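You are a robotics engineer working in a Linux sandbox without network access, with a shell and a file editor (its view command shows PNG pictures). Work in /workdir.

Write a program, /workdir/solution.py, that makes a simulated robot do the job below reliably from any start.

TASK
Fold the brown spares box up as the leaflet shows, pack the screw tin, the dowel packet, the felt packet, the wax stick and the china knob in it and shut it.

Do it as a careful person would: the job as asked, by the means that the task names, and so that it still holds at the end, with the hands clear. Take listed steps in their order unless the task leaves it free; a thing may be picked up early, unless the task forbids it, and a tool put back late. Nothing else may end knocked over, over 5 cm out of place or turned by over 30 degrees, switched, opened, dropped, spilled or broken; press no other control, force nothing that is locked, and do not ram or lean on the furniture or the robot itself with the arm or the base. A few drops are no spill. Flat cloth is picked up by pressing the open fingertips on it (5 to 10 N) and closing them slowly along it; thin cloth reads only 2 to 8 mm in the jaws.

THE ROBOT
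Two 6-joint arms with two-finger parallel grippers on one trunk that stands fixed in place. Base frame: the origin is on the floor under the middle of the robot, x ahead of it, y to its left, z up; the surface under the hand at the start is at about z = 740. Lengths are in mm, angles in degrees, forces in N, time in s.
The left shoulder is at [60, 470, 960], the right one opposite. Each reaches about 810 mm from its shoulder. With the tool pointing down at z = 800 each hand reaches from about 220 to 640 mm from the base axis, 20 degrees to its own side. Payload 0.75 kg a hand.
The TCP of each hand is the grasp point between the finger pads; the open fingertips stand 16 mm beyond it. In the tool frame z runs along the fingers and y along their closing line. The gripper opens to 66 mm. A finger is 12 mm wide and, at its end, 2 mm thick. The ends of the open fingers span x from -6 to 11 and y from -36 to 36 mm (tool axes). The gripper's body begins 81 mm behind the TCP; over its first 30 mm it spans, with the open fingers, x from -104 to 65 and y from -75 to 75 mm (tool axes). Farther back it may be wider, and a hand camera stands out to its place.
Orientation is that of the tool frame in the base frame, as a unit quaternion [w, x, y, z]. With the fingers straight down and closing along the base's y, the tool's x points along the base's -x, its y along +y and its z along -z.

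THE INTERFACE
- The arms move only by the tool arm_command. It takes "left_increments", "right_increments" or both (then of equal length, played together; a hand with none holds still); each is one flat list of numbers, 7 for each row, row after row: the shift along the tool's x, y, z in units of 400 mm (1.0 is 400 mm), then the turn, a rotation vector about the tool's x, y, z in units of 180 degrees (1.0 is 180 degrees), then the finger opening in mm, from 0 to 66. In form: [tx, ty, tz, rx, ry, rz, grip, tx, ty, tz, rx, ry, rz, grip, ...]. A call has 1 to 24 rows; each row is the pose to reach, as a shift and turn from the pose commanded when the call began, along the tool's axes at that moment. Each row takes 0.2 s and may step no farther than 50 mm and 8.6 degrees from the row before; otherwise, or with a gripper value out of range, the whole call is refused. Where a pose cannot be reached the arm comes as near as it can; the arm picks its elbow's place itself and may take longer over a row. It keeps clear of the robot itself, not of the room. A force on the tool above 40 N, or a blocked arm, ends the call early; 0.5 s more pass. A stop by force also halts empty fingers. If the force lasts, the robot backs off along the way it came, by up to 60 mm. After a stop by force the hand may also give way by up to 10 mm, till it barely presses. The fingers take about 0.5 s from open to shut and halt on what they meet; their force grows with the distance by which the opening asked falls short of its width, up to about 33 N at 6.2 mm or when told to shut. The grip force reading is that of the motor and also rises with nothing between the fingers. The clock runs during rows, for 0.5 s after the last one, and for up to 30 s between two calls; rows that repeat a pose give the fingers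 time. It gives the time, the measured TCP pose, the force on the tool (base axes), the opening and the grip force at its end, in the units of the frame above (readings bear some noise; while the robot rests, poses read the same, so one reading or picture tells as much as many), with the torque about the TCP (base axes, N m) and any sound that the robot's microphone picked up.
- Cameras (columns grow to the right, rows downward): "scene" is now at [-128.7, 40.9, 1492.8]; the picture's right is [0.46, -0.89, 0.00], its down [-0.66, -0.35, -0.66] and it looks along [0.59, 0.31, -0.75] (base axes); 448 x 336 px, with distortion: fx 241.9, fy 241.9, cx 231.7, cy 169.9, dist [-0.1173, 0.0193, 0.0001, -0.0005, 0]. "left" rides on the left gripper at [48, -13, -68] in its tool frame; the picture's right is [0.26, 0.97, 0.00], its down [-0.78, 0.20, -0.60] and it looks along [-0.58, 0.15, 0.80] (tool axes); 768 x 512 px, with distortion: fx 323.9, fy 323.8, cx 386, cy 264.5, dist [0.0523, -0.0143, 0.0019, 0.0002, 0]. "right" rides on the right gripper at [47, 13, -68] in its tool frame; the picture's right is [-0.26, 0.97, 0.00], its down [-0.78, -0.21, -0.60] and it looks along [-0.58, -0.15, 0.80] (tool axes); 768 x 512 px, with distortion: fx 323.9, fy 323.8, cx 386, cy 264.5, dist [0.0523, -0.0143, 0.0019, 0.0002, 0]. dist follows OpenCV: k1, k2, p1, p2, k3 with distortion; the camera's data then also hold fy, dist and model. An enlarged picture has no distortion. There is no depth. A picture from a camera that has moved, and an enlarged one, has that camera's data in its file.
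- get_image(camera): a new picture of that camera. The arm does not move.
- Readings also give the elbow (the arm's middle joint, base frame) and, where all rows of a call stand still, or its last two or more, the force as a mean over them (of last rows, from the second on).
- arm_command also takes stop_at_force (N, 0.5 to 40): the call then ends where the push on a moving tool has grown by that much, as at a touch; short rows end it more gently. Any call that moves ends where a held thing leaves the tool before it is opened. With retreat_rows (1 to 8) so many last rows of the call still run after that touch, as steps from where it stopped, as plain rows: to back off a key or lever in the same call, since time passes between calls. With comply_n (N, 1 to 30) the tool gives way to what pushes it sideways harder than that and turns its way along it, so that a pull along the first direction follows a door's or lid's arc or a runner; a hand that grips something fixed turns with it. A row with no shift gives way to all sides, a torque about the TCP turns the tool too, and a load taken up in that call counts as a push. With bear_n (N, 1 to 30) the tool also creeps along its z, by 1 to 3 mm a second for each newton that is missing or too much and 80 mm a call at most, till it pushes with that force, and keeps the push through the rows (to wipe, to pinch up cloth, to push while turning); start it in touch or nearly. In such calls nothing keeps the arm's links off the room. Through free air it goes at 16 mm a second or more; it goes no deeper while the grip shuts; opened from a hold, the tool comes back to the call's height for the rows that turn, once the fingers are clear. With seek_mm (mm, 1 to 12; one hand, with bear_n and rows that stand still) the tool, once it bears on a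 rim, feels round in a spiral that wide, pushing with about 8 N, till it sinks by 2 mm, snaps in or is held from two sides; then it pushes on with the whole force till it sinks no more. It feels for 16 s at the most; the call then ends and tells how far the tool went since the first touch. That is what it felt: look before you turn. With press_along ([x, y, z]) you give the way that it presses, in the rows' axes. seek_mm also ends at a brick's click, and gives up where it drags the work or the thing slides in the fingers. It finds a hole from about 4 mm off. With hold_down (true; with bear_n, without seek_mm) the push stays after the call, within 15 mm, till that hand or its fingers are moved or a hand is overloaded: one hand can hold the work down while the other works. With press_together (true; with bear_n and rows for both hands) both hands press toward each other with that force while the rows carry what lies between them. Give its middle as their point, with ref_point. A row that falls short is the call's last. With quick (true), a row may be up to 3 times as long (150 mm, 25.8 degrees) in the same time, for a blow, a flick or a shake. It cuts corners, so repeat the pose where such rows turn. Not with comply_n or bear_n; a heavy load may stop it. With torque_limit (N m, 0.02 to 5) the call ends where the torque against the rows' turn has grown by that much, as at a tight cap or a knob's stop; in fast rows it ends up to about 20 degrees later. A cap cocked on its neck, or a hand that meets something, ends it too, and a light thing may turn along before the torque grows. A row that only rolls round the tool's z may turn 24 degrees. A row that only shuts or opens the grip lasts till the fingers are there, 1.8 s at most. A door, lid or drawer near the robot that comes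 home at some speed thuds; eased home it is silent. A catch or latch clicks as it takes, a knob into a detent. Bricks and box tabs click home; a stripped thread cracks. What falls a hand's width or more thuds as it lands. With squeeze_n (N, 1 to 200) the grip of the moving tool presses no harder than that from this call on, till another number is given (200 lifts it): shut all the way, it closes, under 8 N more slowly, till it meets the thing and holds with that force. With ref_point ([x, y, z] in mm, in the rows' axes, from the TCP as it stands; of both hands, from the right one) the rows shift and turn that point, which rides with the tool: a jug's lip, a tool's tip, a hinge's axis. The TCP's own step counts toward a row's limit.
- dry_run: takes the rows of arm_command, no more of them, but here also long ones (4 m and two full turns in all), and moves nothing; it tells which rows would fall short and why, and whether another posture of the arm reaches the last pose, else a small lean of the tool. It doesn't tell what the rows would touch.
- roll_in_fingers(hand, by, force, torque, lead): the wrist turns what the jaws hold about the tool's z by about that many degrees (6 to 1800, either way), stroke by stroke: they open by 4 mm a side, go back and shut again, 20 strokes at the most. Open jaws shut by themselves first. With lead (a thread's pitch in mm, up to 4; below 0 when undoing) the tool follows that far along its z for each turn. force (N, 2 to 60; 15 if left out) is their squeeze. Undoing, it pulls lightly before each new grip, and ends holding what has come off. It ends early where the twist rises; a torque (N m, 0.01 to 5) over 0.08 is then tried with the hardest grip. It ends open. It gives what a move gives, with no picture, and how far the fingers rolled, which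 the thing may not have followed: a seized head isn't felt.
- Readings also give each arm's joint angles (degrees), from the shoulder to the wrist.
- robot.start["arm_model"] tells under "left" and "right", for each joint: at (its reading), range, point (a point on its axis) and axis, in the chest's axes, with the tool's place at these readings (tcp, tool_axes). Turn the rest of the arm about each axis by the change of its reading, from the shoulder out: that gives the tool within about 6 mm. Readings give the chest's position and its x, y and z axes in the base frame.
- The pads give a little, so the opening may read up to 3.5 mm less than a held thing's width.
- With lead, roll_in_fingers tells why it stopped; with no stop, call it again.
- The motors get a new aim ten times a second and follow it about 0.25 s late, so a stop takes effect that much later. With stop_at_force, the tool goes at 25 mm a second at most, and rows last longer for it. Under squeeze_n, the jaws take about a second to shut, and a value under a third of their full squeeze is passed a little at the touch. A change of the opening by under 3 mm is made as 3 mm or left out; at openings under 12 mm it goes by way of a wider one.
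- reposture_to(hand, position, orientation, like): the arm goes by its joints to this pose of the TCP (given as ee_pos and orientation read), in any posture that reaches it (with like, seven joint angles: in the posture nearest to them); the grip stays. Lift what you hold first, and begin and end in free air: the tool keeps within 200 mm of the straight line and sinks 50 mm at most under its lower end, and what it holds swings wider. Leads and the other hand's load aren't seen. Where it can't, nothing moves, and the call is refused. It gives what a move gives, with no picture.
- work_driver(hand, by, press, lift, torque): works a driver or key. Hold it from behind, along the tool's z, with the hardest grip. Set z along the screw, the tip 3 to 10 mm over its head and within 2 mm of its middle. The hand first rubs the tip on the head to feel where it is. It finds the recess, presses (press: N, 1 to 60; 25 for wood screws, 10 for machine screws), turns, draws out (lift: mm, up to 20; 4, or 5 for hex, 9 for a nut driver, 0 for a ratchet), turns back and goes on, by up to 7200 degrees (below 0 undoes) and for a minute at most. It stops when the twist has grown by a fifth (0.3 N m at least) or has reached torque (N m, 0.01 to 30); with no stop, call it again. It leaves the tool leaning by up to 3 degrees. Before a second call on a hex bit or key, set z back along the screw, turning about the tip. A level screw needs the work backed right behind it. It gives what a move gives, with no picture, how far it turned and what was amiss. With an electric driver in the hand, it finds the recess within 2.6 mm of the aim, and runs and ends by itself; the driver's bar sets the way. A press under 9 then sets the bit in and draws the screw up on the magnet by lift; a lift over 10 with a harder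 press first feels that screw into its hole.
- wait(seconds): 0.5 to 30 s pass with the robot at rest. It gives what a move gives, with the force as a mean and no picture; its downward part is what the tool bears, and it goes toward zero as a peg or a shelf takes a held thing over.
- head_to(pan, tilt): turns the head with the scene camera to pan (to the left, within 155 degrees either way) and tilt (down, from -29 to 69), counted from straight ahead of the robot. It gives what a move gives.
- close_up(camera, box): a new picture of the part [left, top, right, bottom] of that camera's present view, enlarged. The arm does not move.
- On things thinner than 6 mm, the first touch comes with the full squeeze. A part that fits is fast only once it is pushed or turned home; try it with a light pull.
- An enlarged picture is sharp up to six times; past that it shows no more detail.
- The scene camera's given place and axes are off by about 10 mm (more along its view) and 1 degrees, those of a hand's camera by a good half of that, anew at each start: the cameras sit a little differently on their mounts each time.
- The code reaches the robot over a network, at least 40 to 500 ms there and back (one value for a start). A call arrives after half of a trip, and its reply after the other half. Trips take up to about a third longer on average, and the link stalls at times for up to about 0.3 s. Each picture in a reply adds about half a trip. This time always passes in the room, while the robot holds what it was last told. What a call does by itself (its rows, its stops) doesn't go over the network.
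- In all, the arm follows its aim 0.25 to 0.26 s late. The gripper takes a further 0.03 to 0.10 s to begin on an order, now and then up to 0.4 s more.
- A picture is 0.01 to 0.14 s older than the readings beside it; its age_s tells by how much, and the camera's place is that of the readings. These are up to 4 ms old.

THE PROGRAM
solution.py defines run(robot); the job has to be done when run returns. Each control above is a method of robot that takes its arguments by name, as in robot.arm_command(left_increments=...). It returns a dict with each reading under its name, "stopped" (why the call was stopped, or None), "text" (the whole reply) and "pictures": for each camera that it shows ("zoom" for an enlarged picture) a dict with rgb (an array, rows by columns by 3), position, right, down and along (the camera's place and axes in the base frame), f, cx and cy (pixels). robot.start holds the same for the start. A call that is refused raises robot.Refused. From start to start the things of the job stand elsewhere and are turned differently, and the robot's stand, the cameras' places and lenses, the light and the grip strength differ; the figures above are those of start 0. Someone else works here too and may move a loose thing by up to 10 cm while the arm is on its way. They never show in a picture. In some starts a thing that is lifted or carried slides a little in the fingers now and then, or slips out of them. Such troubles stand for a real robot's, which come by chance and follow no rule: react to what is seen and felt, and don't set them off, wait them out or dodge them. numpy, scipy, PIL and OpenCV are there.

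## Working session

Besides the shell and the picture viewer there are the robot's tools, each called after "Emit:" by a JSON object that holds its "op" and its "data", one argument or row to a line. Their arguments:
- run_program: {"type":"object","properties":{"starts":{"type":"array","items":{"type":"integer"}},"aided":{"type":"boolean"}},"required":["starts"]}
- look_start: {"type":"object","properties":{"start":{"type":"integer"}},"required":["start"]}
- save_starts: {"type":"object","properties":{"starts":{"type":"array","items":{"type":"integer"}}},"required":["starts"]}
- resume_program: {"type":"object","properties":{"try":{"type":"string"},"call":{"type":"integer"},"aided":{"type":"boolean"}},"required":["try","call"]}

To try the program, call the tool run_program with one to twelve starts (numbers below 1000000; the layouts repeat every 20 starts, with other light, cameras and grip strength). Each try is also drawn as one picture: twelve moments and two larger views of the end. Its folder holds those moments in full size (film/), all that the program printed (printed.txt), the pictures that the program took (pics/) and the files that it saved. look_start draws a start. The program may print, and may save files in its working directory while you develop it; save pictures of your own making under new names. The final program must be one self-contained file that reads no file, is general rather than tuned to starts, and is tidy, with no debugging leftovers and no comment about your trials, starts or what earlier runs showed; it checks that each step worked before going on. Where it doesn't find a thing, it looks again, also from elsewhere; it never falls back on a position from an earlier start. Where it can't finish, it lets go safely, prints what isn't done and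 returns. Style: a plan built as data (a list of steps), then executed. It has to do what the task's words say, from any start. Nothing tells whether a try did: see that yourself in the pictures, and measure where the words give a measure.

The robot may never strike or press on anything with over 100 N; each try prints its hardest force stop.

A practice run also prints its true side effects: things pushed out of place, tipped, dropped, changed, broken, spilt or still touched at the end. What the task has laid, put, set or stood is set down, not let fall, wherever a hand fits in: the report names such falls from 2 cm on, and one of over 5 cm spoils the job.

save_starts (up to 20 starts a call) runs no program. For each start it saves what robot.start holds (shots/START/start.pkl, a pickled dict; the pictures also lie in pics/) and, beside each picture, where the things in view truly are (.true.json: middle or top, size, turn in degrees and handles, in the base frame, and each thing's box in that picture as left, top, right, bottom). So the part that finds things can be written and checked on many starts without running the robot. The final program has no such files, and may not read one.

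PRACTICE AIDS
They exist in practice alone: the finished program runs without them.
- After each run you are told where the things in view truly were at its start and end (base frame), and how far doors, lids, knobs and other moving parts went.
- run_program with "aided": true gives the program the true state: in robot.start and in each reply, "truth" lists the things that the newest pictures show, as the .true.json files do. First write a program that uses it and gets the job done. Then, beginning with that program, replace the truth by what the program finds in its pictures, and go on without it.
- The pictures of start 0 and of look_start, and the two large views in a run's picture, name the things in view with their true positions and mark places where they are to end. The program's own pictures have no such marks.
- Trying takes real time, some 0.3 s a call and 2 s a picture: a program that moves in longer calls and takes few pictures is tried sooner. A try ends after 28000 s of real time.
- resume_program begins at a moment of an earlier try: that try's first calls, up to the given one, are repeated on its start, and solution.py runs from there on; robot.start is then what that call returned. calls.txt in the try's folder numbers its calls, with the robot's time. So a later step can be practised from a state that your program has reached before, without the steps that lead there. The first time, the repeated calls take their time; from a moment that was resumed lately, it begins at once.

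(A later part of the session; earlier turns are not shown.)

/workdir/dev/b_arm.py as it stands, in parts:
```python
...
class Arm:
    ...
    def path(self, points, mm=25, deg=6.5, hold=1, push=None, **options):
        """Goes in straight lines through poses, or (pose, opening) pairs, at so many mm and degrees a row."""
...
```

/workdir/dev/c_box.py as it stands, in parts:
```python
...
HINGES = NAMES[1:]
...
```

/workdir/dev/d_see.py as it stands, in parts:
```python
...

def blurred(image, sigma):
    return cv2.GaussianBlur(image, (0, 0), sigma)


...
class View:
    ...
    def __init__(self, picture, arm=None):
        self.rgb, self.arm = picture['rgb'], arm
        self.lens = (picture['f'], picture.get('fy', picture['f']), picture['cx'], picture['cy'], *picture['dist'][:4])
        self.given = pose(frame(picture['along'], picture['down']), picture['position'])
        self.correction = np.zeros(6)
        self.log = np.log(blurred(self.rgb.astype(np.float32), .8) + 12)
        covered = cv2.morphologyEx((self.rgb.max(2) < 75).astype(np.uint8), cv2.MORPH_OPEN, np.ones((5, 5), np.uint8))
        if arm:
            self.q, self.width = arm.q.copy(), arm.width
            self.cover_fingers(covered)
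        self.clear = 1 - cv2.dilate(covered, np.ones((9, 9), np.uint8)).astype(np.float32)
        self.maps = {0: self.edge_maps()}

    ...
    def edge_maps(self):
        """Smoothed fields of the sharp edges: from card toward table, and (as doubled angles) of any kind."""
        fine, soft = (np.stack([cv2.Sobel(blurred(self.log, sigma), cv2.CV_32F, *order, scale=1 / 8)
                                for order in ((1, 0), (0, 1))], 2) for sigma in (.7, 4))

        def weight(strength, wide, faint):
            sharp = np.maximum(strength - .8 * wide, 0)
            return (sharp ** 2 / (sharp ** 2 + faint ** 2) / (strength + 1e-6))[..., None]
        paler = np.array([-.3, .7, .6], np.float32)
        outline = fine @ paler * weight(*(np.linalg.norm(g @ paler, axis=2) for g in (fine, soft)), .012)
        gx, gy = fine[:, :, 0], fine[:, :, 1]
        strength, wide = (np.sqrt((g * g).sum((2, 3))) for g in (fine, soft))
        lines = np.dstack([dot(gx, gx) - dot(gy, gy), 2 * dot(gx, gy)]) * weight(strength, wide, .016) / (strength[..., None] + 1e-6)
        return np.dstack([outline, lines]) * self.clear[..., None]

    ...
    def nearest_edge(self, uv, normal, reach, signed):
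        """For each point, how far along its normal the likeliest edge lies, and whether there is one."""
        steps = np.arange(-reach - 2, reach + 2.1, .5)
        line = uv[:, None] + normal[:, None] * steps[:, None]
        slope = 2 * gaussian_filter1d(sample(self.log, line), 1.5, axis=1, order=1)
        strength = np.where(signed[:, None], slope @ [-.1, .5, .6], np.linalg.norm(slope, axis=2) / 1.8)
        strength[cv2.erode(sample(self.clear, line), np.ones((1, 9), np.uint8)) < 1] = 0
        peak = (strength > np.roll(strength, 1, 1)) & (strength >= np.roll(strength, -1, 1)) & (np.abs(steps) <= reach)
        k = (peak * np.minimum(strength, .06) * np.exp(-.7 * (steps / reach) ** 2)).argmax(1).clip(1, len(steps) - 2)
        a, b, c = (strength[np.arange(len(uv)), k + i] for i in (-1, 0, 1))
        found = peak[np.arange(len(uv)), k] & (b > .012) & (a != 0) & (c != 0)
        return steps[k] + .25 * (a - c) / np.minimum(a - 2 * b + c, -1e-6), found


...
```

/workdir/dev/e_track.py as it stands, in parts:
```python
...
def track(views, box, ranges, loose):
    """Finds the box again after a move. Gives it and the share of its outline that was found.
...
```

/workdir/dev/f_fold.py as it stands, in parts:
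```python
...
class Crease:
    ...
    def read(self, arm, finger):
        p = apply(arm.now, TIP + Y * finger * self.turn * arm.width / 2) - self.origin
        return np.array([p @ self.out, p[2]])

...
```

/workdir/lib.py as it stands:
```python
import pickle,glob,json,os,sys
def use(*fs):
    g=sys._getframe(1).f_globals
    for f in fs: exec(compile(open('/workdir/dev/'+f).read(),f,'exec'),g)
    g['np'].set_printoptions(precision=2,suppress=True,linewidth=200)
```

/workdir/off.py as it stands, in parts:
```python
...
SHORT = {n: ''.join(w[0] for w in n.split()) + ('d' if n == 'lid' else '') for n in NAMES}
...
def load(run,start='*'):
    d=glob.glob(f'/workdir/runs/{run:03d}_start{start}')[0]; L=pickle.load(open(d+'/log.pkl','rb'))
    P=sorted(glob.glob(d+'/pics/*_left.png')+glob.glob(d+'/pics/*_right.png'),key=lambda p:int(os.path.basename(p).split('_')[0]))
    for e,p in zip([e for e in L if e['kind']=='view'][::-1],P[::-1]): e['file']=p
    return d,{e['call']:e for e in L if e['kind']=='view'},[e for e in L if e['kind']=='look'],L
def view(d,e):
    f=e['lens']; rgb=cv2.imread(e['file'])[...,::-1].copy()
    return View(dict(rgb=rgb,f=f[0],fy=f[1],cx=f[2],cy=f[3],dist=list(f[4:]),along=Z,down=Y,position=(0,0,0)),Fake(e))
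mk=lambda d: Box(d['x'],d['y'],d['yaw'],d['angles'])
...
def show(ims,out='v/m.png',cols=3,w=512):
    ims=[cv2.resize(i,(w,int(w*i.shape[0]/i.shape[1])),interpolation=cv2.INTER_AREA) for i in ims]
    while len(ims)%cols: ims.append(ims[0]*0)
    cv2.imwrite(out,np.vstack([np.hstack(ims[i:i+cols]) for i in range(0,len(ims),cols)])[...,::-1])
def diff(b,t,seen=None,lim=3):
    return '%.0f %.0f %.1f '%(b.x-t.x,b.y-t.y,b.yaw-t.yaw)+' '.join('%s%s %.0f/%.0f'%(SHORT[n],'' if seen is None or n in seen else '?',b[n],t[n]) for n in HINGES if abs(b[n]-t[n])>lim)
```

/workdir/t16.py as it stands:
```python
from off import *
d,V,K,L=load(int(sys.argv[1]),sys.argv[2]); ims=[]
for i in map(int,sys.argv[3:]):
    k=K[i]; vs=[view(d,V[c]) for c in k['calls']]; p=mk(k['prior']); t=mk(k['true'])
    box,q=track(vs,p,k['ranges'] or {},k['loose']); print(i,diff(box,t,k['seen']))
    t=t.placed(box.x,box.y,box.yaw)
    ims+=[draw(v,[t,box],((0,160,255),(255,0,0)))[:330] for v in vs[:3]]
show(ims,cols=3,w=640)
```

Emit:
{"op": "run_program", "data": {
  "starts": [0,7,16,18],
  "aided": true
}}

```text
start 0: the program ran to its end; ended at 406 s after 274 calls; force stops 0; side effects: none; picture: runs/088_start0/film.png
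truly, at the start (base frame, mm): brown spares box middle [469.0, 388.0, 741.0], turned 36.0 degrees; screw tin middle [464.0, 103.0, 753.0], turned -92.0 degrees; brown spares box inside top [468.0, 389.0, 743.0], turned 36.0 degrees; dowel packet middle [371.0, 82.0, 753.0], turned -86.0 degrees; felt packet middle [458.0, 19.0, 752.0], turned -100.0 degrees; wax stick middle [366.0, -34.0, 752.0], turned -97.0 degrees; china knob middle [457.0, -59.0, 756.0], turned -92.0 degrees; flat grey tray middle [414.0, 22.0, 745.0], turned -92.0 degrees; brown spares box left side middle [369.0, 315.0, 741.0], turned to 0.0 degrees (shut 90.0, open 0.0); brown spares box left front ear middle [432.0, 228.0, 741.0], turned to -0.0 degrees (shut 90.0, open 0.0); brown spares box left back ear middle [305.0, 402.0, 741.0], turned to 0.0 degrees (shut 90.0, open 0.0); brown spares box front wall middle [533.0, 300.0, 741.0], turned to -0.0 degrees (shut 90.0, open 0.0); brown spares box wall top middle [551.0, 275.0, 741.0], turned to -0.0 degrees (shut 90.0, open 0.0); brown spares box inner wall middle [569.0, 250.0, 741.0], turned to -0.0 degrees (shut 90.0, open 0.0); brown spares box back wall middle [404.0, 476.0, 741.0], turned to -0.0 degrees (shut 90.0, open 0.0); brown spares box left lid wing middle [250.0, 496.0, 741.0], turned to 0.0 degrees (shut 90.0, open 0.0)
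truly, at the end (base frame, mm): brown spares box middle [432.0, 401.0, 742.0], turned 1.0 degrees; screw tin middle [464.0, 103.0, 753.0], turned -92.0 degrees; brown spares box inside top [432.0, 403.0, 743.0], turned 1.0 degrees; dowel packet middle [371.0, 82.0, 753.0], turned -86.0 degrees; felt packet middle [458.0, 19.0, 752.0], turned -100.0 degrees; wax stick middle [366.0, -34.0, 752.0], turned -97.0 degrees; china knob middle [457.0, -59.0, 756.0], turned -92.0 degrees; brown spares box right side middle [552.0, 403.0, 757.0], turned to 34.4 degrees (shut 90.0, open 0.0); brown spares box right front ear middle [553.0, 296.0, 757.0], turned to 0.0 degrees (shut 90.0, open 0.0); brown spares box right back ear middle [550.0, 511.0, 757.0], turned to 0.0 degrees (shut 90.0, open 0.0); brown spares box front wall middle [434.0, 292.0, 742.0], turned to 0.0 degrees (shut 90.0, open 0.0); brown spares box back wall middle [430.0, 511.0, 742.0], turned to 0.0 degrees (shut 90.0, open 0.0); box leaflet middle [761.0, 200.0, 873.0], turned -96.0 degrees; brown spares box wall top middle [435.0, 261.0, 742.0], turned to 0.0 degrees (shut 90.0, open 0.0); brown spares box right lid wing middle [542.0, 620.0, 742.0], turned to 0.0 degrees (shut 90.0, open 0.0); brown spares box inner wall middle [435.0, 231.0, 742.0], turned to 0.0 degrees (shut 90.0, open 0.0)
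truly, parts that move: brown spares box left side turns from 90 (shut) to 0 (open) degrees: 0 at the start, 0 to 144.1 on the way, 82.8 at the end; brown spares box left front ear turns from 90 (shut) to 0 (open) degrees: -0 at the start, -21.4 to -0 on the way, -5.5 at the end; brown spares box left back ear turns from 90 (shut) to 0 (open) degrees: 0 at the start, -21.4 to 0 on the way, -5.5 at the end; brown spares box front wall turns from 90 (shut) to 0 (open) degrees: -0 at the start, -0 to 0.1 on the way, 0 at the end; brown spares box wall top turns from 90 (shut) to 0 (open) degrees: -0 at the start, -0 to -0 on the way, 0 at the end; brown spares box inner wall turns from 90 (shut) to 0 (open) degrees: -0 at the start, -0 to -0 on the way, 0 at the end; brown spares box back wall turns from 90 (shut) to 0 (open) degrees: -0 at the start, -0 to -0 on the way, 0 at the end; brown spares box left lid wing turns from 90 (shut) to 0 (open) degrees: 0 at the start, 0 to 0 on the way, 0 at the end

0@0 
1@1 calibrated 0.85 
2@61 lifted >ls=17 B+11+7+1| sq70 >ls=29| sq89 >ls=51| sq150 >ls=81 lfe=-5 lbe=-5 B+6+6-1| >| lifted >rs=17 B-9+0-0| sq70 RAISED a path leaves the reach of the arm
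FAILED raise the sides

start 7: the program ran to its end; ended at 873 s after 594 calls; force stops 0; side effects: none; picture: runs/088_start7/film.png
truly, at the start (base frame, mm): brown spares box middle [423.0, 401.0, 741.0], turned 30.0 degrees; screw tin middle [457.0, 99.0, 753.0], turned -93.0 degrees; brown spares box inside top [423.0, 403.0, 743.0], turned 30.0 degrees; dowel packet middle [363.0, 80.0, 753.0], turned -87.0 degrees; felt packet middle [450.0, 15.0, 752.0], turned -101.0 degrees; wax stick middle [357.0, -36.0, 752.0], turned -98.0 degrees; china knob middle [447.0, -63.0, 756.0], turned -93.0 degrees; brown spares box back wall middle [369.0, 496.0, 741.0], turned to -0.0 degrees (shut 90.0, open 0.0); brown spares box left back ear middle [262.0, 432.0, 741.0], turned to 0.0 degrees (shut 90.0, open 0.0); brown spares box left side middle [316.0, 339.0, 741.0], turned to 0.0 degrees (shut 90.0, open 0.0); brown spares box right back ear middle [477.0, 556.0, 741.0], turned to 0.0 degrees (shut 90.0, open 0.0); brown spares box right side middle [531.0, 463.0, 741.0], turned to -0.0 degrees (shut 90.0, open 0.0); brown spares box lid middle [317.0, 586.0, 741.0], turned to -0.0 degrees (shut 90.0, open 0.0); brown spares box front wall middle [478.0, 306.0, 741.0], turned to -0.0 degrees (shut 90.0, open 0.0); brown spares box left lid wing middle [217.0, 532.0, 741.0], turned to 0.0 degrees (shut 90.0, open 0.0); brown spares box left front ear middle [370.0, 246.0, 741.0], turned to -0.0 degrees (shut 90.0, open 0.0)
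truly, at the end (base frame, mm): brown spares box middle [427.0, 402.0, 742.0], turned -1.0 degrees; screw tin middle [457.0, 99.0, 753.0], turned -93.0 degrees; brown spares box inside top [427.0, 404.0, 743.0], turned -1.0 degrees; dowel packet middle [363.0, 80.0, 753.0], turned -87.0 degrees; felt packet middle [450.0, 15.0, 752.0], turned -101.0 degrees; wax stick middle [357.0, -36.0, 752.0], turned -98.0 degrees; china knob middle [447.0, -63.0, 756.0], turned -93.0 degrees; brown spares box right front ear middle [527.0, 293.0, 769.0], turned to -6.4 degrees (shut 90.0, open 0.0); brown spares box wall top middle [424.0, 262.0, 742.0], turned to -0.0 degrees (shut 90.0, open 0.0); brown spares box front wall middle [425.0, 293.0, 742.0], turned to 0.1 degrees (shut 90.0, open 0.0); brown spares box inner wall middle [424.0, 232.0, 742.0], turned to -0.0 degrees (shut 90.0, open 0.0); brown spares box right side middle [526.0, 400.0, 769.0], turned to 84.0 degrees (shut 90.0, open 0.0); brown spares box left front ear middle [301.0, 297.0, 746.0], turned to 0.0 degrees (shut 90.0, open 0.0); brown spares box left side middle [303.0, 405.0, 747.0], turned to 10.4 degrees (shut 90.0, open 0.0); brown spares box right back ear middle [532.0, 507.0, 769.0], turned to -6.4 degrees (shut 90.0, open 0.0); brown spares box back wall middle [429.0, 511.0, 742.0], turned to 0.0 degrees (shut 90.0, open 0.0)
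truly, parts that move: brown spares box back wall turns from 90 (shut) to 0 (open) degrees: -0 at the start, -0 to 1.3 on the way, 0 at the end; brown spares box left back ear turns from 90 (shut) to 0 (open) degrees: 0 at the start, 0 to 0 on the way, 0 at the end; brown spares box left side turns from 90 (shut) to 0 (open) degrees: 0 at the start, 0 to 50.5 on the way, 10.4 at the end; brown spares box right back ear turns from 90 (shut) to 0 (open) degrees: 0 at the start, -20.4 to 0 on the way, -6.4 at the end; brown spares box right side turns from 90 (shut) to 0 (open) degrees: -0 at the start, -0 to 144.2 on the way, 84 at the end; brown spares box lid turns from 90 (shut) to 0 (open) degrees: -0 at the start, -0 to -0 on the way, -0 at the end; brown spares box front wall turns from 90 (shut) to 0 (open) degrees: -0 at the start, -0 to 0.2 on the way, 0.1 at the end; brown spares box left lid wing turns from 90 (shut) to 0 (open) degrees: 0 at the start, 0 to 0.7 on the way, 0.7 at the end

0@0 
1@1 calibrated 0.78 
2@61 lifted >rs=16 B-14-6-0| sq69 >rs=36 B-8-2-0| sq122 >rs=69 B-8-2-1| >| sq150 >rs=85 rfe=-8 rbe=-7 B-15+1-1| lifted >ls=1| lifted >ls=1| lifted >ls=0| lifted >ls=0| lifted >ls=0| lifted >ls=0| lifted >ls=57 ERR ls:57/24| sq150 >ls=3 lbe=5 ERR ls:3/10| lifted >ls=6 ERR ls:6/10| lifted >ls=5 ERR ls:5/10| FAILED raise the sides

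start 16: the program ran to its end; ended at 2039 s after 1256 calls; force stops 0; side effects: none; picture: runs/088_start16/film.png
truly, at the start (base frame, mm): brown spares box middle [448.0, 349.0, 741.0], turned -3.0 degrees; screw tin middle [406.0, 44.0, 753.0], turned -19.0 degrees; brown spares box inside top [448.0, 351.0, 743.0], turned -3.0 degrees; dowel packet middle [400.0, -51.0, 753.0], turned -13.0 degrees; felt packet middle [486.0, 15.0, 752.0], turned -27.0 degrees; wax stick middle [510.0, -88.0, 752.0], turned -24.0 degrees; china knob middle [560.0, -8.0, 756.0], turned -19.0 degrees; flat grey tray middle [470.0, -26.0, 745.0], turned -19.0 degrees; brown spares box inner wall middle [440.0, 179.0, 741.0], turned to -0.0 degrees (shut 90.0, open 0.0); brown spares box left front ear middle [319.0, 247.0, 741.0], turned to -0.0 degrees (shut 90.0, open 0.0); brown spares box wall top middle [441.0, 209.0, 741.0], turned to -0.0 degrees (shut 90.0, open 0.0); brown spares box front wall middle [443.0, 240.0, 741.0], turned to -0.0 degrees (shut 90.0, open 0.0); brown spares box left side middle [324.0, 355.0, 741.0], turned to 0.0 degrees (shut 90.0, open 0.0); brown spares box right front ear middle [567.0, 236.0, 741.0], turned to -0.0 degrees (shut 90.0, open 0.0)
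truly, at the end (base frame, mm): brown spares box middle [441.0, 279.0, 742.0], turned 0.0 degrees; screw tin middle [406.0, 44.0, 753.0], turned -19.0 degrees; brown spares box inside top [441.0, 281.0, 743.0], turned 0.0 degrees; dowel packet middle [400.0, -51.0, 753.0], turned -13.0 degrees; felt packet middle [486.0, 15.0, 752.0], turned -27.0 degrees; wax stick middle [510.0, -88.0, 752.0], turned -24.0 degrees; china knob middle [560.0, -8.0, 756.0], turned -19.0 degrees; brown spares box right lid wing middle [533.0, 496.0, 763.0], turned to 90.1 degrees (shut 90.0, open 0.0); brown spares box right back ear middle [509.0, 362.0, 769.0], turned to 81.8 degrees (shut 90.0, open 0.0); brown spares box lid middle [441.0, 493.0, 741.0], turned to 0.0 degrees (shut 90.0, open 0.0); brown spares box lid flap middle [441.0, 577.0, 763.0], turned to 69.9 degrees (shut 90.0, open 0.0); brown spares box back wall middle [441.0, 389.0, 742.0], turned to -0.0 degrees (shut 90.0, open 0.0); brown spares box right side middle [538.0, 279.0, 769.0], turned to 89.4 degrees (shut 90.0, open 0.0); brown spares box left back ear middle [373.0, 362.0, 769.0], turned to 81.5 degrees (shut 90.0, open 0.0); brown spares box left lid wing middle [348.0, 496.0, 763.0], turned to 88.9 degrees (shut 90.0, open 0.0); box leaflet middle [762.0, 201.0, 873.0], turned -88.0 degrees
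truly, parts that move: brown spares box inner wall turns from 90 (shut) to 0 (open) degrees: -0 at the start, -2.2 to 108.3 on the way, 87.2 at the end; brown spares box left front ear turns from 90 (shut) to 0 (open) degrees: -0 at the start, -24.1 to 150.4 on the way, 89.6 at the end; brown spares box wall top turns from 90 (shut) to 0 (open) degrees: -0 at the start, -0 to 148.8 on the way, 92 at the end; brown spares box front wall turns from 90 (shut) to 0 (open) degrees: -0 at the start, -0.1 to 112 on the way, 89.5 at the end; brown spares box left side turns from 90 (shut) to 0 (open) degrees: 0 at the start, 0 to 145.1 on the way, 89.4 at the end; brown spares box right front ear turns from 90 (shut) to 0 (open) degrees: -0 at the start, -27.9 to 150.4 on the way, 89.6 at the end; brown spares box left back ear turns from 90 (shut) to 0 (open) degrees: 0 at the start, -24.1 to 143.2 on the way, 81.5 at the end; brown spares box back wall turns from 90 (shut) to 0 (open) degrees: -0 at the start, -0.2 to 0.1 on the way, -0 at the end

0@0 
1@1 calibrated 0.96 
2@59 lifted >ls=24 B+10-0+1| sq80 >ls=44| sq122 >ls=68 B+9-0+0| [t0 m14]sq149 >ls=84 lfe=-7 lbe=-7 B+15+1+1| >| lifted >rs=20 B-9+0-0| sq74 >rs=31 B-13+2-0 ERR rs:31/36| sq121 >rs=72| sq149 >rs=81 rfe=-7 rbe=-10 B-14+1-1 ERR rs:81/85| >rs=86 rfe=-11| 
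3@373 ear149 >ls=71 lbe=84| 
4@408 ear148 >rs=73 rbe=84| 
5@443 ear134 >ls=77 lfe=80| 
6@478 ear135 >rs=76 rfe=82| 
7@514 lifted >wt=12| sq60 >wt=21| sq71 >wt=28| sq82 >wt=37 B-1+9-0| >ls=85| sq122 >wt=67| sq150 >wt=87| 
8@727 lifted >lfe=77 fw=17 B+0+14-0| sq69 >ls=82 lfe=91 fw=36 B-2+14-1 ERR lfe:91/80| >ls=86 lfe=84| sq115 >ls=68 rs=70 lfe=89 rfe=87 rbe=80 fw=48 B+0+12-0 ERR fw:48/56 wt:85/72| sq114 >lfe=106 lbe=80 fw=61 wt=70 B-2+11-0 ERR lfe:106/90| 
9@880 sq95 >ls=85 lfe=96 rfe=92| 
10@908 sq94 >rs=87| 
11@936 pinch1 open click >ls=89 rs=90 lfe=84 rfe=84 fw=88 wt=86 iw=67 ERR iw:67/95| press 
12@972 >lfe=90 rfe=90 iw=95| lifted >lf=30 B+1-8+0| sq122 >lf=71| 
13@1065 lifted >llw=16| sq78 >llw=42| sq150 >llw=88| 
14@1164 lifted >rlw=30| [t5 m25]sq122 >rlw=71| [t5 m23]sq149 RAISED a path leaves the reach of the arm
FAILED crease the right wing

start 18: the program ran to its end; ended at 210 s after 161 calls; force stops 1, the hardest at 40 N; side effects: none; picture: runs/088_start18/film.png
truly, at the start (base frame, mm): brown spares box middle [489.0, 378.0, 741.0], turned 15.0 degrees; screw tin middle [372.0, -31.0, 753.0], turned 68.0 degrees; brown spares box inside top [489.0, 379.0, 743.0], turned 15.0 degrees; dowel packet middle [466.0, -43.0, 753.0], turned 74.0 degrees; felt packet middle [406.0, 47.0, 752.0], turned 60.0 degrees; wax stick middle [510.0, 65.0, 752.0], turned 63.0 degrees; china knob middle [433.0, 120.0, 756.0], turned 68.0 degrees; flat grey tray middle [446.0, 29.0, 745.0], turned 68.0 degrees; brown spares box left side middle [369.0, 346.0, 741.0], turned to 0.0 degrees (shut 90.0, open 0.0); brown spares box left front ear middle [397.0, 242.0, 741.0], turned to -0.0 degrees (shut 90.0, open 0.0); brown spares box front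 wall middle [517.0, 272.0, 741.0], turned to -0.0 degrees (shut 90.0, open 0.0); brown spares box left back ear middle [342.0, 450.0, 741.0], turned to 0.0 degrees (shut 90.0, open 0.0); brown spares box wall top middle [525.0, 242.0, 741.0], turned to -0.0 degrees (shut 90.0, open 0.0); brown spares box back wall middle [461.0, 483.0, 741.0], turned to -0.0 degrees (shut 90.0, open 0.0); brown spares box inner wall middle [533.0, 213.0, 741.0], turned to -0.0 degrees (shut 90.0, open 0.0); brown spares box right side middle [609.0, 410.0, 741.0], turned to 0.0 degrees (shut 90.0, open 0.0)
truly, at the end (base frame, mm): brown spares box middle [531.0, 387.0, 742.0], turned 14.0 degrees; screw tin middle [372.0, -31.0, 753.0], turned 68.0 degrees; brown spares box inside top [530.0, 388.0, 743.0], turned 14.0 degrees; dowel packet middle [466.0, -43.0, 753.0], turned 74.0 degrees; felt packet middle [406.0, 47.0, 752.0], turned 60.0 degrees; wax stick middle [510.0, 65.0, 752.0], turned 63.0 degrees; china knob middle [433.0, 120.0, 756.0], turned 68.0 degrees; brown spares box left side middle [434.0, 362.0, 769.0], turned to 84.1 degrees (shut 90.0, open 0.0); brown spares box left back ear middle [402.0, 465.0, 768.0], turned to -12.2 degrees (shut 90.0, open 0.0); brown spares box left front ear middle [454.0, 257.0, 768.0], turned to -12.2 degrees (shut 90.0, open 0.0); brown spares box back wall middle [504.0, 493.0, 742.0], turned to 0.3 degrees (shut 90.0, open 0.0); brown spares box front wall middle [557.0, 281.0, 742.0], turned to 0.9 degrees (shut 90.0, open 0.0); brown spares box wall top middle [565.0, 251.0, 742.0], turned to 0.3 degrees (shut 90.0, open 0.0); brown spares box right side middle [651.0, 417.0, 742.0], turned to -0.0 degrees (shut 90.0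, open 0.0); brown spares box inner wall middle [572.0, 221.0, 743.0], turned to 0.1 degrees (shut 90.0, open 0.0); brown spares box right back ear middle [624.0, 521.0, 742.0], turned to -0.0 degrees (shut 90.0, open 0.0)
truly, parts that move: brown spares box left side turns from 90 (shut) to 0 (open) degrees: 0 at the start, 0 to 147.8 on the way, 84.1 at the end; brown spares box left front ear turns from 90 (shut) to 0 (open) degrees: -0 at the start, -31 to -0 on the way, -12.2 at the end; brown spares box front wall turns from 90 (shut) to 0 (open) degrees: -0 at the start, -0 to 0.9 on the way, 0.9 at the end; brown spares box left back ear turns from 90 (shut) to 0 (open) degrees: 0 at the start, -30.9 to 0 on the way, -12.2 at the end; brown spares box wall top turns from 90 (shut) to 0 (open) degrees: -0 at the start, -0 to 0.3 on the way, 0.3 at the end; brown spares box back wall turns from 90 (shut) to 0 (open) degrees: -0 at the start, -0 to 0.3 on the way, 0.3 at the end; brown spares box inner wall turns from 90 (shut) to 0 (open) degrees: -0 at the start, -0 to 0.1 on the way, 0.1 at the end; brown spares box right side turns from 90 (shut) to 0 (open) degrees: 0 at the start, 0 to 0.1 on the way, -0 at the end

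0@0 
1@1 calibrated 0.95 
2@56 lifted >ls=23| sq79 >ls=43| [t0 m14]sq122 >ls=51 ERR ls:51/70| [t0 m11]sq149 Trying again: stopped in row 2 (left hand): the force on the tool passed its limit at 40 N (the readings are from after the stop); the commanded pose is now the measured one
RAISED a path leaves the reach of the arm
FAILED raise the sides
```

```bash
cd /workdir && python3 - <<'E'
from off import *
for s in (7,18):
    d,V,K,L=load(88,s)
    for i,k in enumerate(K): print(s,i,k['calls'],k['ranges'],diff(mk(k['est']),mk(k['true']),k['seen']))
E
python3 t16.py 88 18 2 && cp v/m.png v/m1.png && python3 t16.py 88 7 11 12
```

```text
7 0 [86, 91, 95, 99] {'right side': (-3, 100)} 1 0 0.1 
7 1 [118, 122, 126, 130] {'right side': (-3, 100)} 1 0 0.1 
7 2 [151, 155, 159, 163] {'right side': (-3, 100)} 1 1 0.1 
7 3 [177, 181, 185] {} 0 1 0.0 
7 4 [206, 211, 215, 219] {'right side': (-3, 100)} 0 1 -0.0 
7 5 [244, 249, 253, 257] {'left side': (-3, 100)} 1 0 0.1 
7 6 [282, 287, 291, 295] {'left side': (-3, 100)} 0 1 0.0 
7 7 [320, 325, 329, 333] {'left side': (-3, 100)} 1 0 0.1 
7 8 [358, 363, 367, 371] {'left side': (-3, 100)} 1 1 0.0 
7 9 [396, 401, 405, 409] {'left side': (-3, 100)} 1 0 0.0 
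7 10 [434, 439, 443, 447] {'left side': (-3, 100)} 0 0 0.1 
7 11 [472, 477, 481, 485] {'left side': (-3, 100)} 1 1 0.0 ls 57/24
7 12 [505, 509, 513, 517] {'left side': (-3, 100)} 1 1 0.1 ls 3/10 lbe 5/0
7 13 [542, 547, 551, 555] {'left side': (-3, 100)} 1 1 0.0 ls 6/10
7 14 [580, 585, 589, 593] {'left side': (-3, 100)} 1 0 0.2 ls 5/10 lbe 4/0
18 0 [80, 84, 88, 92] {'left side': (-3, 100)} 0 -0 0.1 
18 1 [110, 114, 118] {'left side': (-3, 100)} -0 0 -0.0 
18 2 [137, 141, 145] {'left side': (-3, 100)} -0 1 -0.1 ls 51/70
2 -0 1 -0.1 ls 51/70
11 1 1 0.0 ls 57/24
12 1 1 0.1 ls 3/10 lbe 5/0
```

View /workdir/v/m1.png

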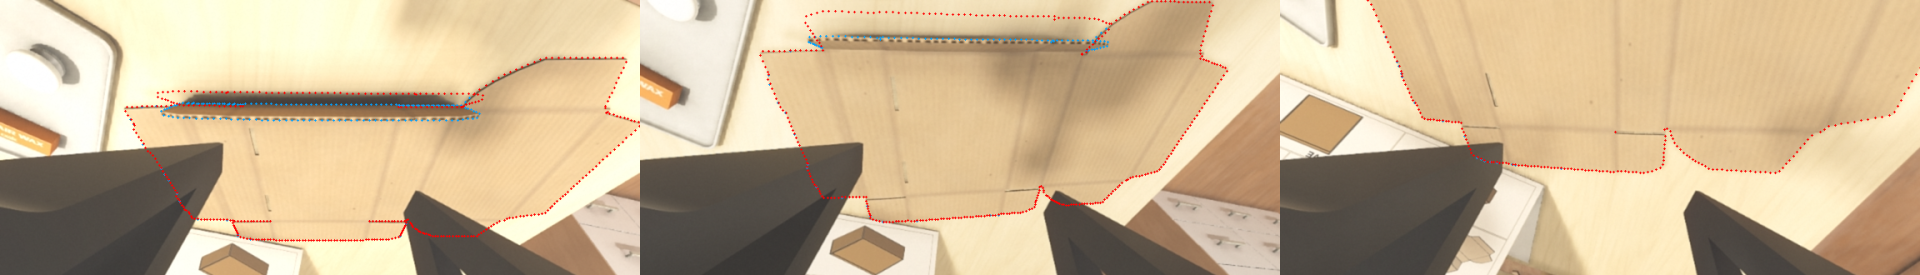

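View /workdir/v/m.png

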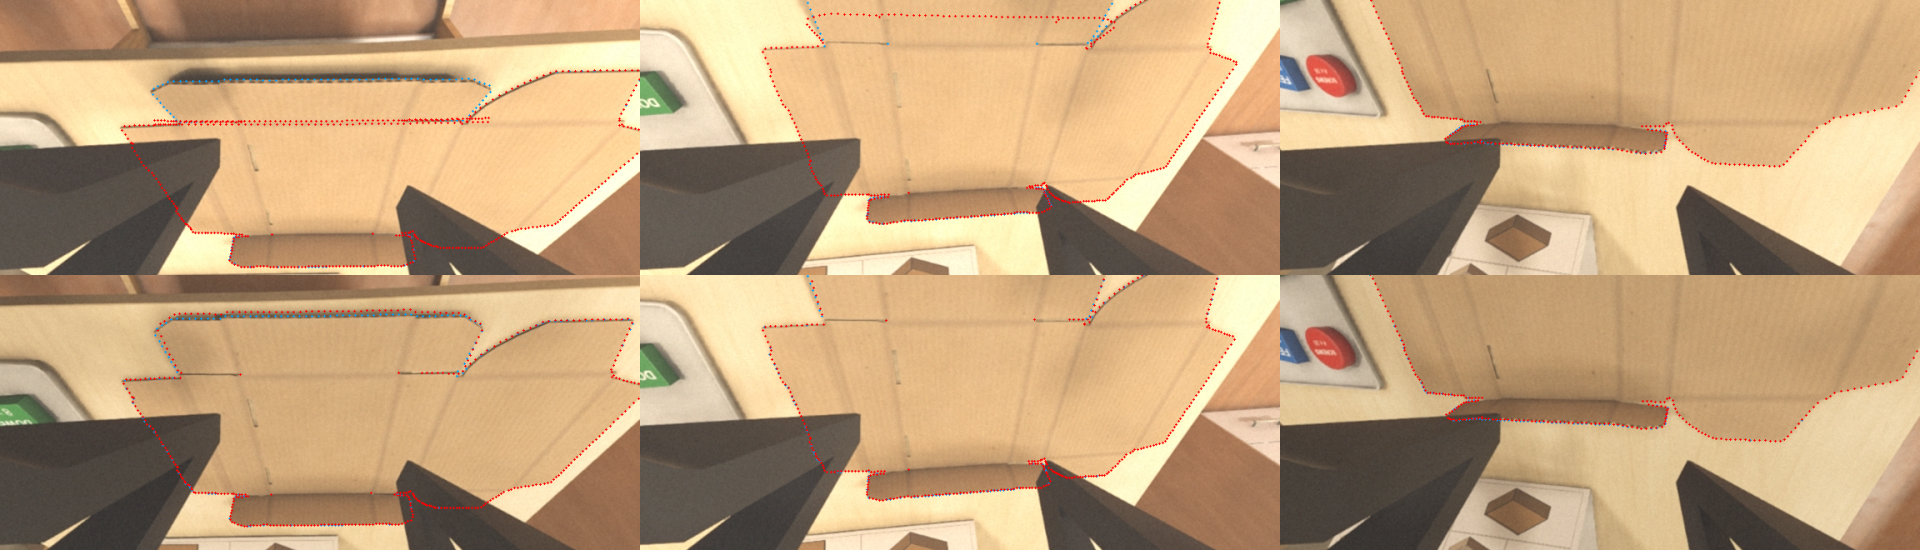

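```bash
cd /workdir && python3 - <<'E'
from off import *
np.set_printoptions(precision=2,suppress=True,linewidth=200)
ims=[]
for s,c,col,r0,r1 in ((18,137,380,80,170),(7,472,400,75,125),(7,505,400,30,70)):
    d,V,K,L=load(88,s); v=view(d,V[c]); print(s,c)
    for r in range(r0,r1,3): 
        p=v.rgb[r,col-3:col+4].mean(0); l=np.log(p+12); print(r,p.round().astype(int),'%.2f %.2f'%(l[1]-l[0],l[2]-l[0]),end=' | ')
    print('finger',v.rgb[250,60],v.rgb[300,560],v.rgb[400,100])
    g=v.log[...,1]-v.log[...,0]
    ims+= [v.rgb, np.dstack([np.clip((g+.3)*700,0,255).astype(np.uint8)]*3), (v.rgb*v.clear[...,None]).astype(np.uint8)]
show(ims,w=640)
E
```

```text
18 137
80 [255 246 204] -0.03 -0.21 | 83 [254 244 202] -0.04 -0.22 | 86 [255 243 201] -0.05 -0.22 | 89 [255 240 198] -0.06 -0.24 | 92 [255 236 192] -0.07 -0.27 | 95 [255 234 190] -0.08 -0.28 | 98 [251 228 184] -0.09 -0.30 | 101 [249 225 180] -0.09 -0.31 | 104 [245 221 176] -0.10 -0.31 | 107 [235 211 168] -0.10 -0.32 | 110 [201 178 141] -0.11 -0.33 | 113 [130 113  91] -0.13 -0.32 | 116 [98 87 73] -0.11 -0.26 | 119 [74 66 60] -0.09 -0.17 | 122 [67 61 58] -0.07 -0.12 | 125 [82 69 58] -0.15 -0.29 | 128 [128  99  73] -0.23 -0.50 | 131 [146 110  75] -0.26 -0.60 | 134 [157 116  77] -0.28 -0.64 | 137 [167 123  80] -0.28 -0.66 | 140 [232 195 145] -0.17 -0.44 | 143 [229 196 149] -0.15 -0.40 | 146 [231 196 149] -0.16 -0.41 | 149 [235 200 151] -0.15 -0.41 | 152 [240 206 156] -0.14 -0.41 | 155 [240 207 156] -0.14 -0.41 | 158 [243 209 158] -0.14 -0.40 | 161 [244 210 159] -0.14 -0.41 | 164 [247 214 162] -0.14 -0.40 | 167 [246 213 162] -0.14 -0.39 | finger [94 85 73] [81 75 69] [64 62 59]
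7 472
75 [236 201 150] -0.16 -0.43 | 78 [209 177 132] -0.16 -0.43 | 81 [187 155 116] -0.18 -0.44 | 84 [169 141 106] -0.17 -0.43 | 87 [139 119  95] -0.14 -0.34 | 90 [82 74 64] -0.10 -0.22 | 93 [81 69 59] -0.14 -0.26 | 96 [181 147 112] -0.19 -0.45 | 99 [207 165 121] -0.21 -0.50 | 102 [243 196 144] -0.20 -0.50 | 105 [238 192 138] -0.20 -0.51 | 108 [238 191 137] -0.21 -0.51 | 111 [237 193 138] -0.20 -0.51 | 114 [241 195 140] -0.20 -0.51 | 117 [237 192 140] -0.20 -0.49 | 120 [240 195 141] -0.20 -0.50 | 123 [238 193 139] -0.20 -0.50 | finger [91 86 78] [76 68 62] [68 66 61]
7 505
30 [215 184 136] -0.15 -0.43 | 33 [229 199 150] -0.13 -0.40 | 36 [219 188 140] -0.14 -0.42 | 39 [207 177 131] -0.15 -0.43 | 42 [184 155 115] -0.16 -0.44 | 45 [141 116  89] -0.17 -0.42 | 48 [122  98  73] -0.20 -0.45 | 51 [178 143 105] -0.20 -0.49 | 54 [212 173 126] -0.19 -0.49 | 57 [210 171 124] -0.19 -0.49 | 60 [208 168 120] -0.20 -0.51 | 63 [211 170 123] -0.20 -0.50 | 66 [211 171 121] -0.20 -0.52 | 69 [209 170 121] -0.20 -0.51 | finger [74 67 60] [70 65 61] [55 52 49]
```

View /workdir/v/m.png

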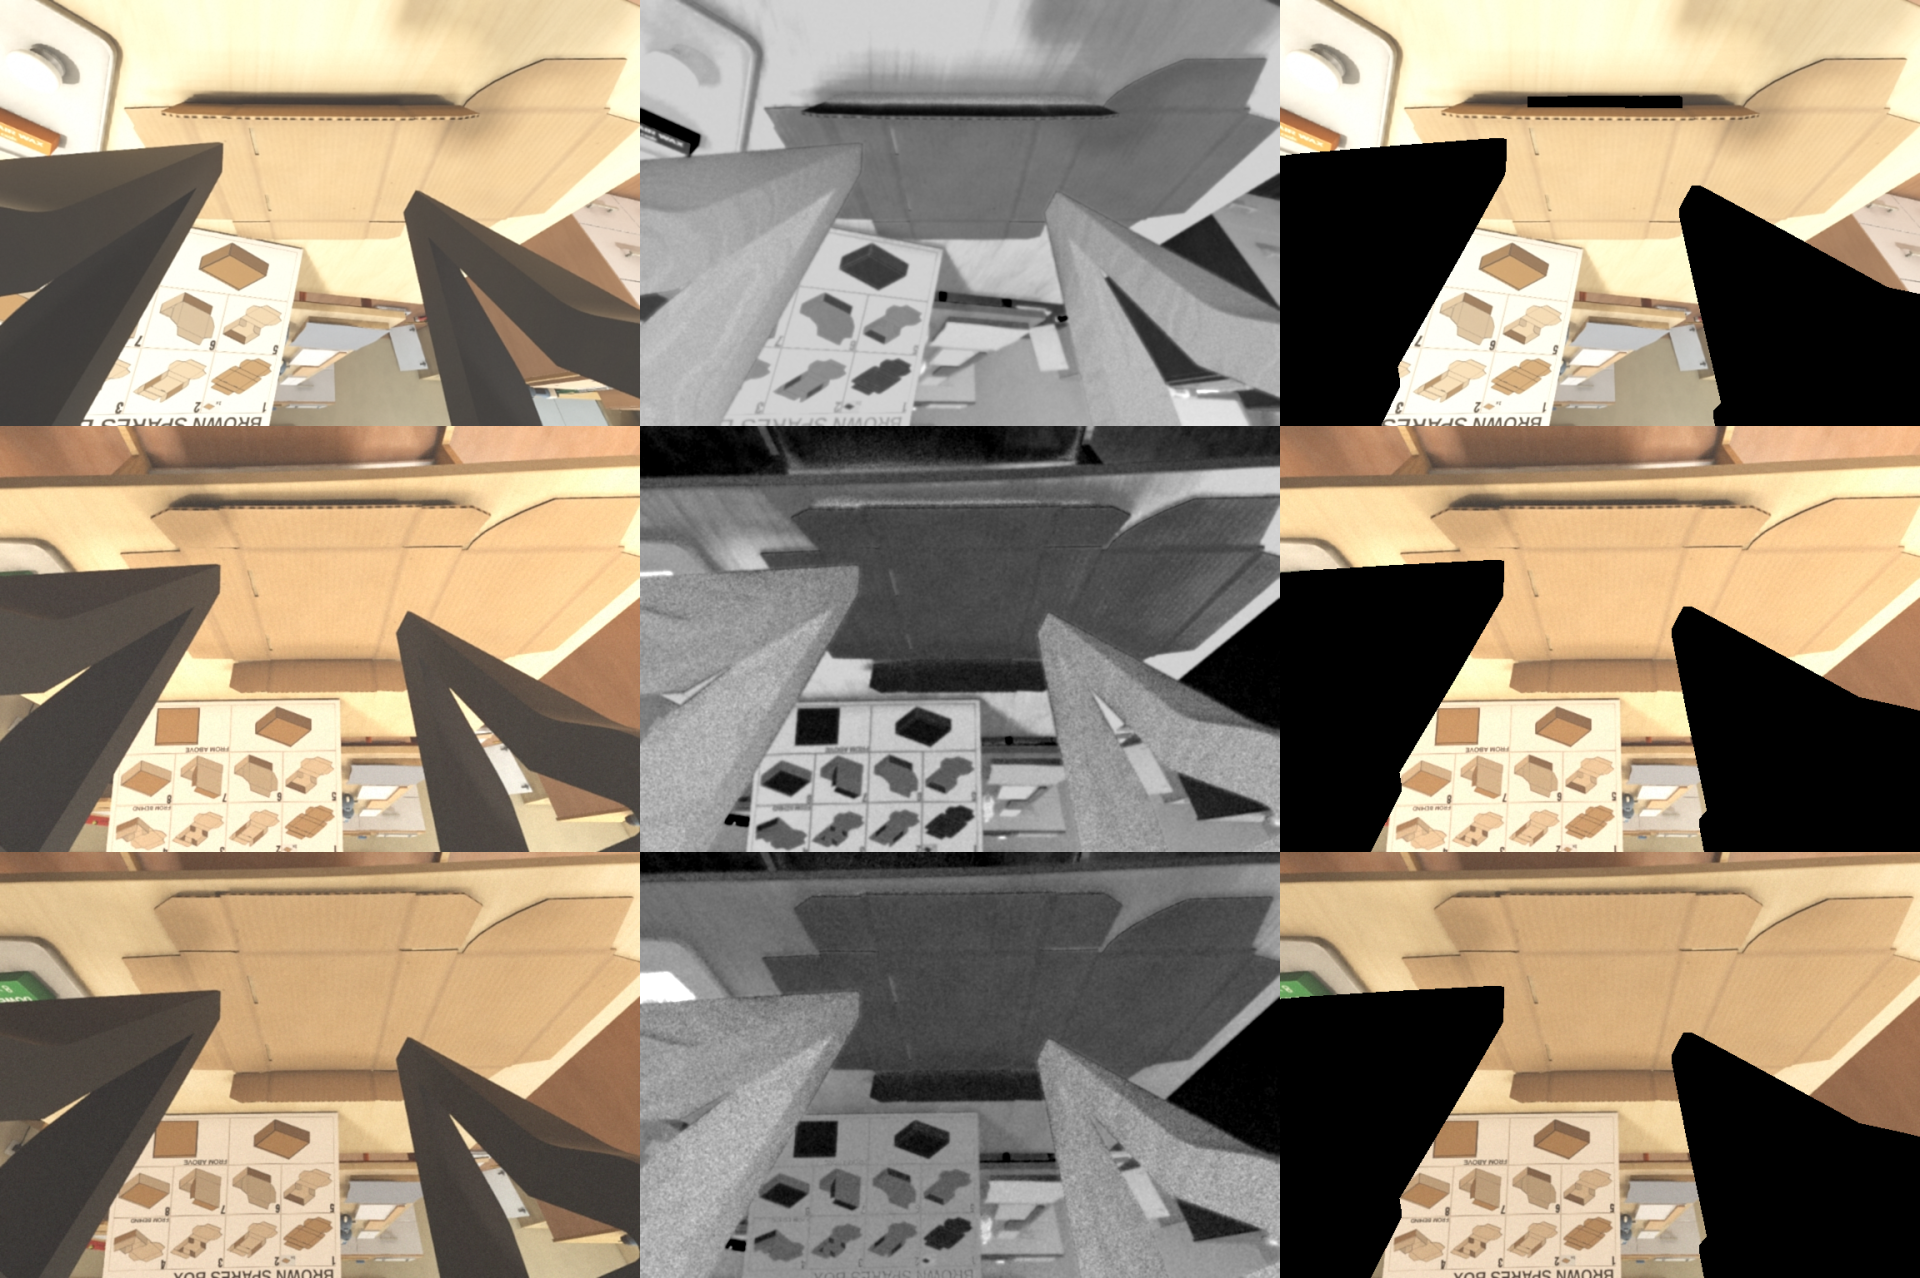

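```bash
cd /workdir && cat lib.py && ls runs | tail -22 && cat > t22.py <<'E'
from off import *
from multiprocessing import Pool
import ast
def cases():
    out=[]
    for d in sorted(glob.glob('runs/0[89]?_start*')+glob.glob('runs/1??_start*')):
        r,s=int(d[5:8]),d.split('start')[1]
        if r<FIRST or not os.path.exists(d+'/log.pkl'): continue
        try: dd,V,K,L=load(r,s)
        except Exception as e: continue
        for i,k in enumerate(K):
            if k['ranges'] and k['seen'] and all(c in V and 'file' in V[c] for c in k['calls']): out.append((r,s,i,dd,[V[c] for c in k['calls']],k))
    return out
def one(c):
    r,s,i,d,es,k=c; vs=[view(d,e) for e in es]; t=mk(k['true'])
    box,q=track(vs,mk(k['prior']),k['ranges'],k['loose']); n=list(k['ranges'])[0]
    return r,s,i,n,box[n],t[n],q,math.dist((box.x,box.y),(t.x,t.y)),[(SHORT[m],round(box[m]),round(t[m])) for m in k['seen'] if m in HINGES and m!=n and abs(box[m]-t[m])>9]
FIRST=int(sys.argv[1])
if __name__=='__main__':
    cv2.setNumThreads(1); C=cases(); t0=time.time()
    with Pool(2) as p: R=p.map(one,C)
    e=np.array([r[4]-r[5] for r in R]); print(len(R),'rms %.1f >4:%d >8:%d minq %.2f meanq %.2f maxxy %.1f others %d t %.0f'%(np.sqrt((e**2).mean()),(abs(e)>4).sum(),(abs(e)>8).sum(),min(r[6] for r in R),np.mean([r[6] for r in R]),max(r[7] for r in R),sum(len(r[8]) for r in R),time.time()-t0))
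    print(' '.join('%d/%s/%d:%s %.0f/%.0f'%(*r[:3],SHORT[r[3]],r[4],r[5]) for r in R if abs(r[4]-r[5])>4))
    print(' '.join('%d/%s/%d:'%r[:3]+','.join('%s %d/%d'%x for x in r[8]) for r in R if r[8]))
E
OMP_NUM_THREADS=1 python3 t22.py 86
```

```text
import pickle,glob,json,os,sys
def use(*fs):
    g=sys._getframe(1).f_globals
    for f in fs: exec(compile(open('/workdir/dev/'+f).read(),f,'exec'),g)
    g['np'].set_printoptions(precision=2,suppress=True,linewidth=200)
078_start1
079_start1
080_start1
081_start1
082_start1
083_start3
084_start12
084_start16
084_start17
084_start18
084_start5
084_start7
085_start3
086_start0
086_start16
086_start18
086_start7
087_start7
088_start0
088_start16
088_start18
088_start7
111 rms 7.6 >4:14 >8:6 minq 0.64 meanq 0.87 maxxy 2.0 others 14 t 92
86/0/1:ls 40/30 86/16/21:fw 31/37 86/16/26:iw 66/109 86/16/27:iw 66/109 86/16/28:iw 67/97 86/7/13:lbe 73/80 88/16/6:rs 31/36 88/16/8:rs 81/85 88/16/24:fw 48/56 88/18/2:ls 51/70 88/7/11:ls 57/24 88/7/12:ls 3/10 88/7/13:ls 6/10 88/7/14:ls 5/10
86/16/20:rfe 98/55 86/16/21:rfe 98/64 86/16/22:rfe 95/75 86/16/23:rfe 101/88 86/16/24:lfe 101/90,rfe 101/88 86/16/25:lfe 101/90 86/16/26:wt 85/70 86/16/27:wt 85/70 86/7/13:lfe 91/55 88/16/22:lfe 91/80 88/16/24:wt 85/72 88/16/25:lfe 106/90 88/16/28:iw 67/95
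```

```bash
cd /workdir && cp dev/d_see.py old/d_see_088.py && cp dev/e_track.py old/e_track_088.py && python3 - <<'E'
s=open('dev/d_see.py').read()
s=s.replace("""        covered = cv2.morphologyEx((self.rgb.max(2) < 75).astype(np.uint8), cv2.MORPH_OPEN, np.ones((5, 5), np.uint8))
""","""        covered = cv2.morphologyEx((self.rgb.max(2) < 75).astype(np.uint8), cv2.MORPH_OPEN, np.ones((15, 15), np.uint8))
""")
s=s.replace("""        paler = np.array([-.3, .7, .6], np.float32)
        outline = fine @ paler * weight(*(np.linalg.norm(g @ paler, axis=2) for g in (fine, soft)), .012)
""","""        outline = fine @ PALER * weight(*(np.linalg.norm(g @ PALER, axis=2) for g in (fine, soft)), FAINT)
""")
s=s.replace("slope @ [-.1, .5, .6]","slope @ P2")
s=s.replace("def blurred(","PALER,FAINT,P2=eval(os.environ['PP']); PALER=np.array(PALER,np.float32)\ndef blurred(")
open('dev/d_see.py','w').write(s)
E
for pp in "[-1,.7,.35],.004,[-.1,.5,.6]" "[-1,.7,.35],.004,[-3,2.1,1.1]" "[-1,.75,.45],.005,[-2,1.5,.9]"; do echo $pp; PP="$pp" OMP_NUM_THREADS=1 python3 t22.py 86; done
```

```text
[-1,.7,.35],.004,[-.1,.5,.6]
111 rms 6.6 >4:8 >8:4 minq 0.53 meanq 0.86 maxxy 5.3 others 12 t 93
86/16/21:fw 31/37 86/16/26:iw 66/109 86/16/27:iw 66/109 86/16/28:iw 67/97 88/16/24:fw 48/56 88/7/12:ls 4/10 88/7/13:ls 6/10 88/7/14:ls 5/10
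86/16/20:lfe 93/82 86/16/22:lfe 94/82,rfe 91/75 86/16/23:lfe 110/90 86/16/24:lfe 101/90,rfe 101/88 86/16/25:lfe 100/90 86/16/26:wt 85/70 86/16/27:wt 85/70 88/16/24:wt 85/72 88/16/25:lfe 106/90 88/16/28:iw 67/95
[-1,.7,.35],.004,[-3,2.1,1.1]
111 rms 6.5 >4:5 >8:4 minq 0.49 meanq 0.88 maxxy 6.5 others 12 t 87
86/16/21:fw 31/37 86/16/26:iw 66/109 86/16/27:iw 66/109 86/16/28:iw 67/97 88/16/24:fw 48/56
86/16/20:lfe 93/82 86/16/22:lfe 94/82,rfe 91/75 86/16/23:lfe 110/90 86/16/24:lfe 101/90,rfe 100/88 86/16/25:lfe 101/90 86/16/26:wt 86/70 86/16/27:wt 86/70 88/16/24:wt 85/72 88/16/25:lfe 106/90 88/16/28:iw 67/95
[-1,.75,.45],.005,[-2,1.5,.9]
111 rms 7.3 >4:6 >8:5 minq 0.67 meanq 0.88 maxxy 1.8 others 11 t 93
86/16/21:fw 32/37 86/16/26:iw 66/109 86/16/27:iw 66/109 86/16/28:iw 67/97 88/16/24:fw 48/56 88/7/11:ls 57/24
86/16/20:lfe 93/82 86/16/22:rfe 93/75 86/16/23:lfe 110/90 86/16/24:lfe 99/90,rfe 101/88 86/16/25:lfe 101/90 86/16/26:wt 85/70 86/16/27:wt 85/70 88/16/24:wt 85/72 88/16/25:lfe 106/90 88/16/28:iw 67/95
```

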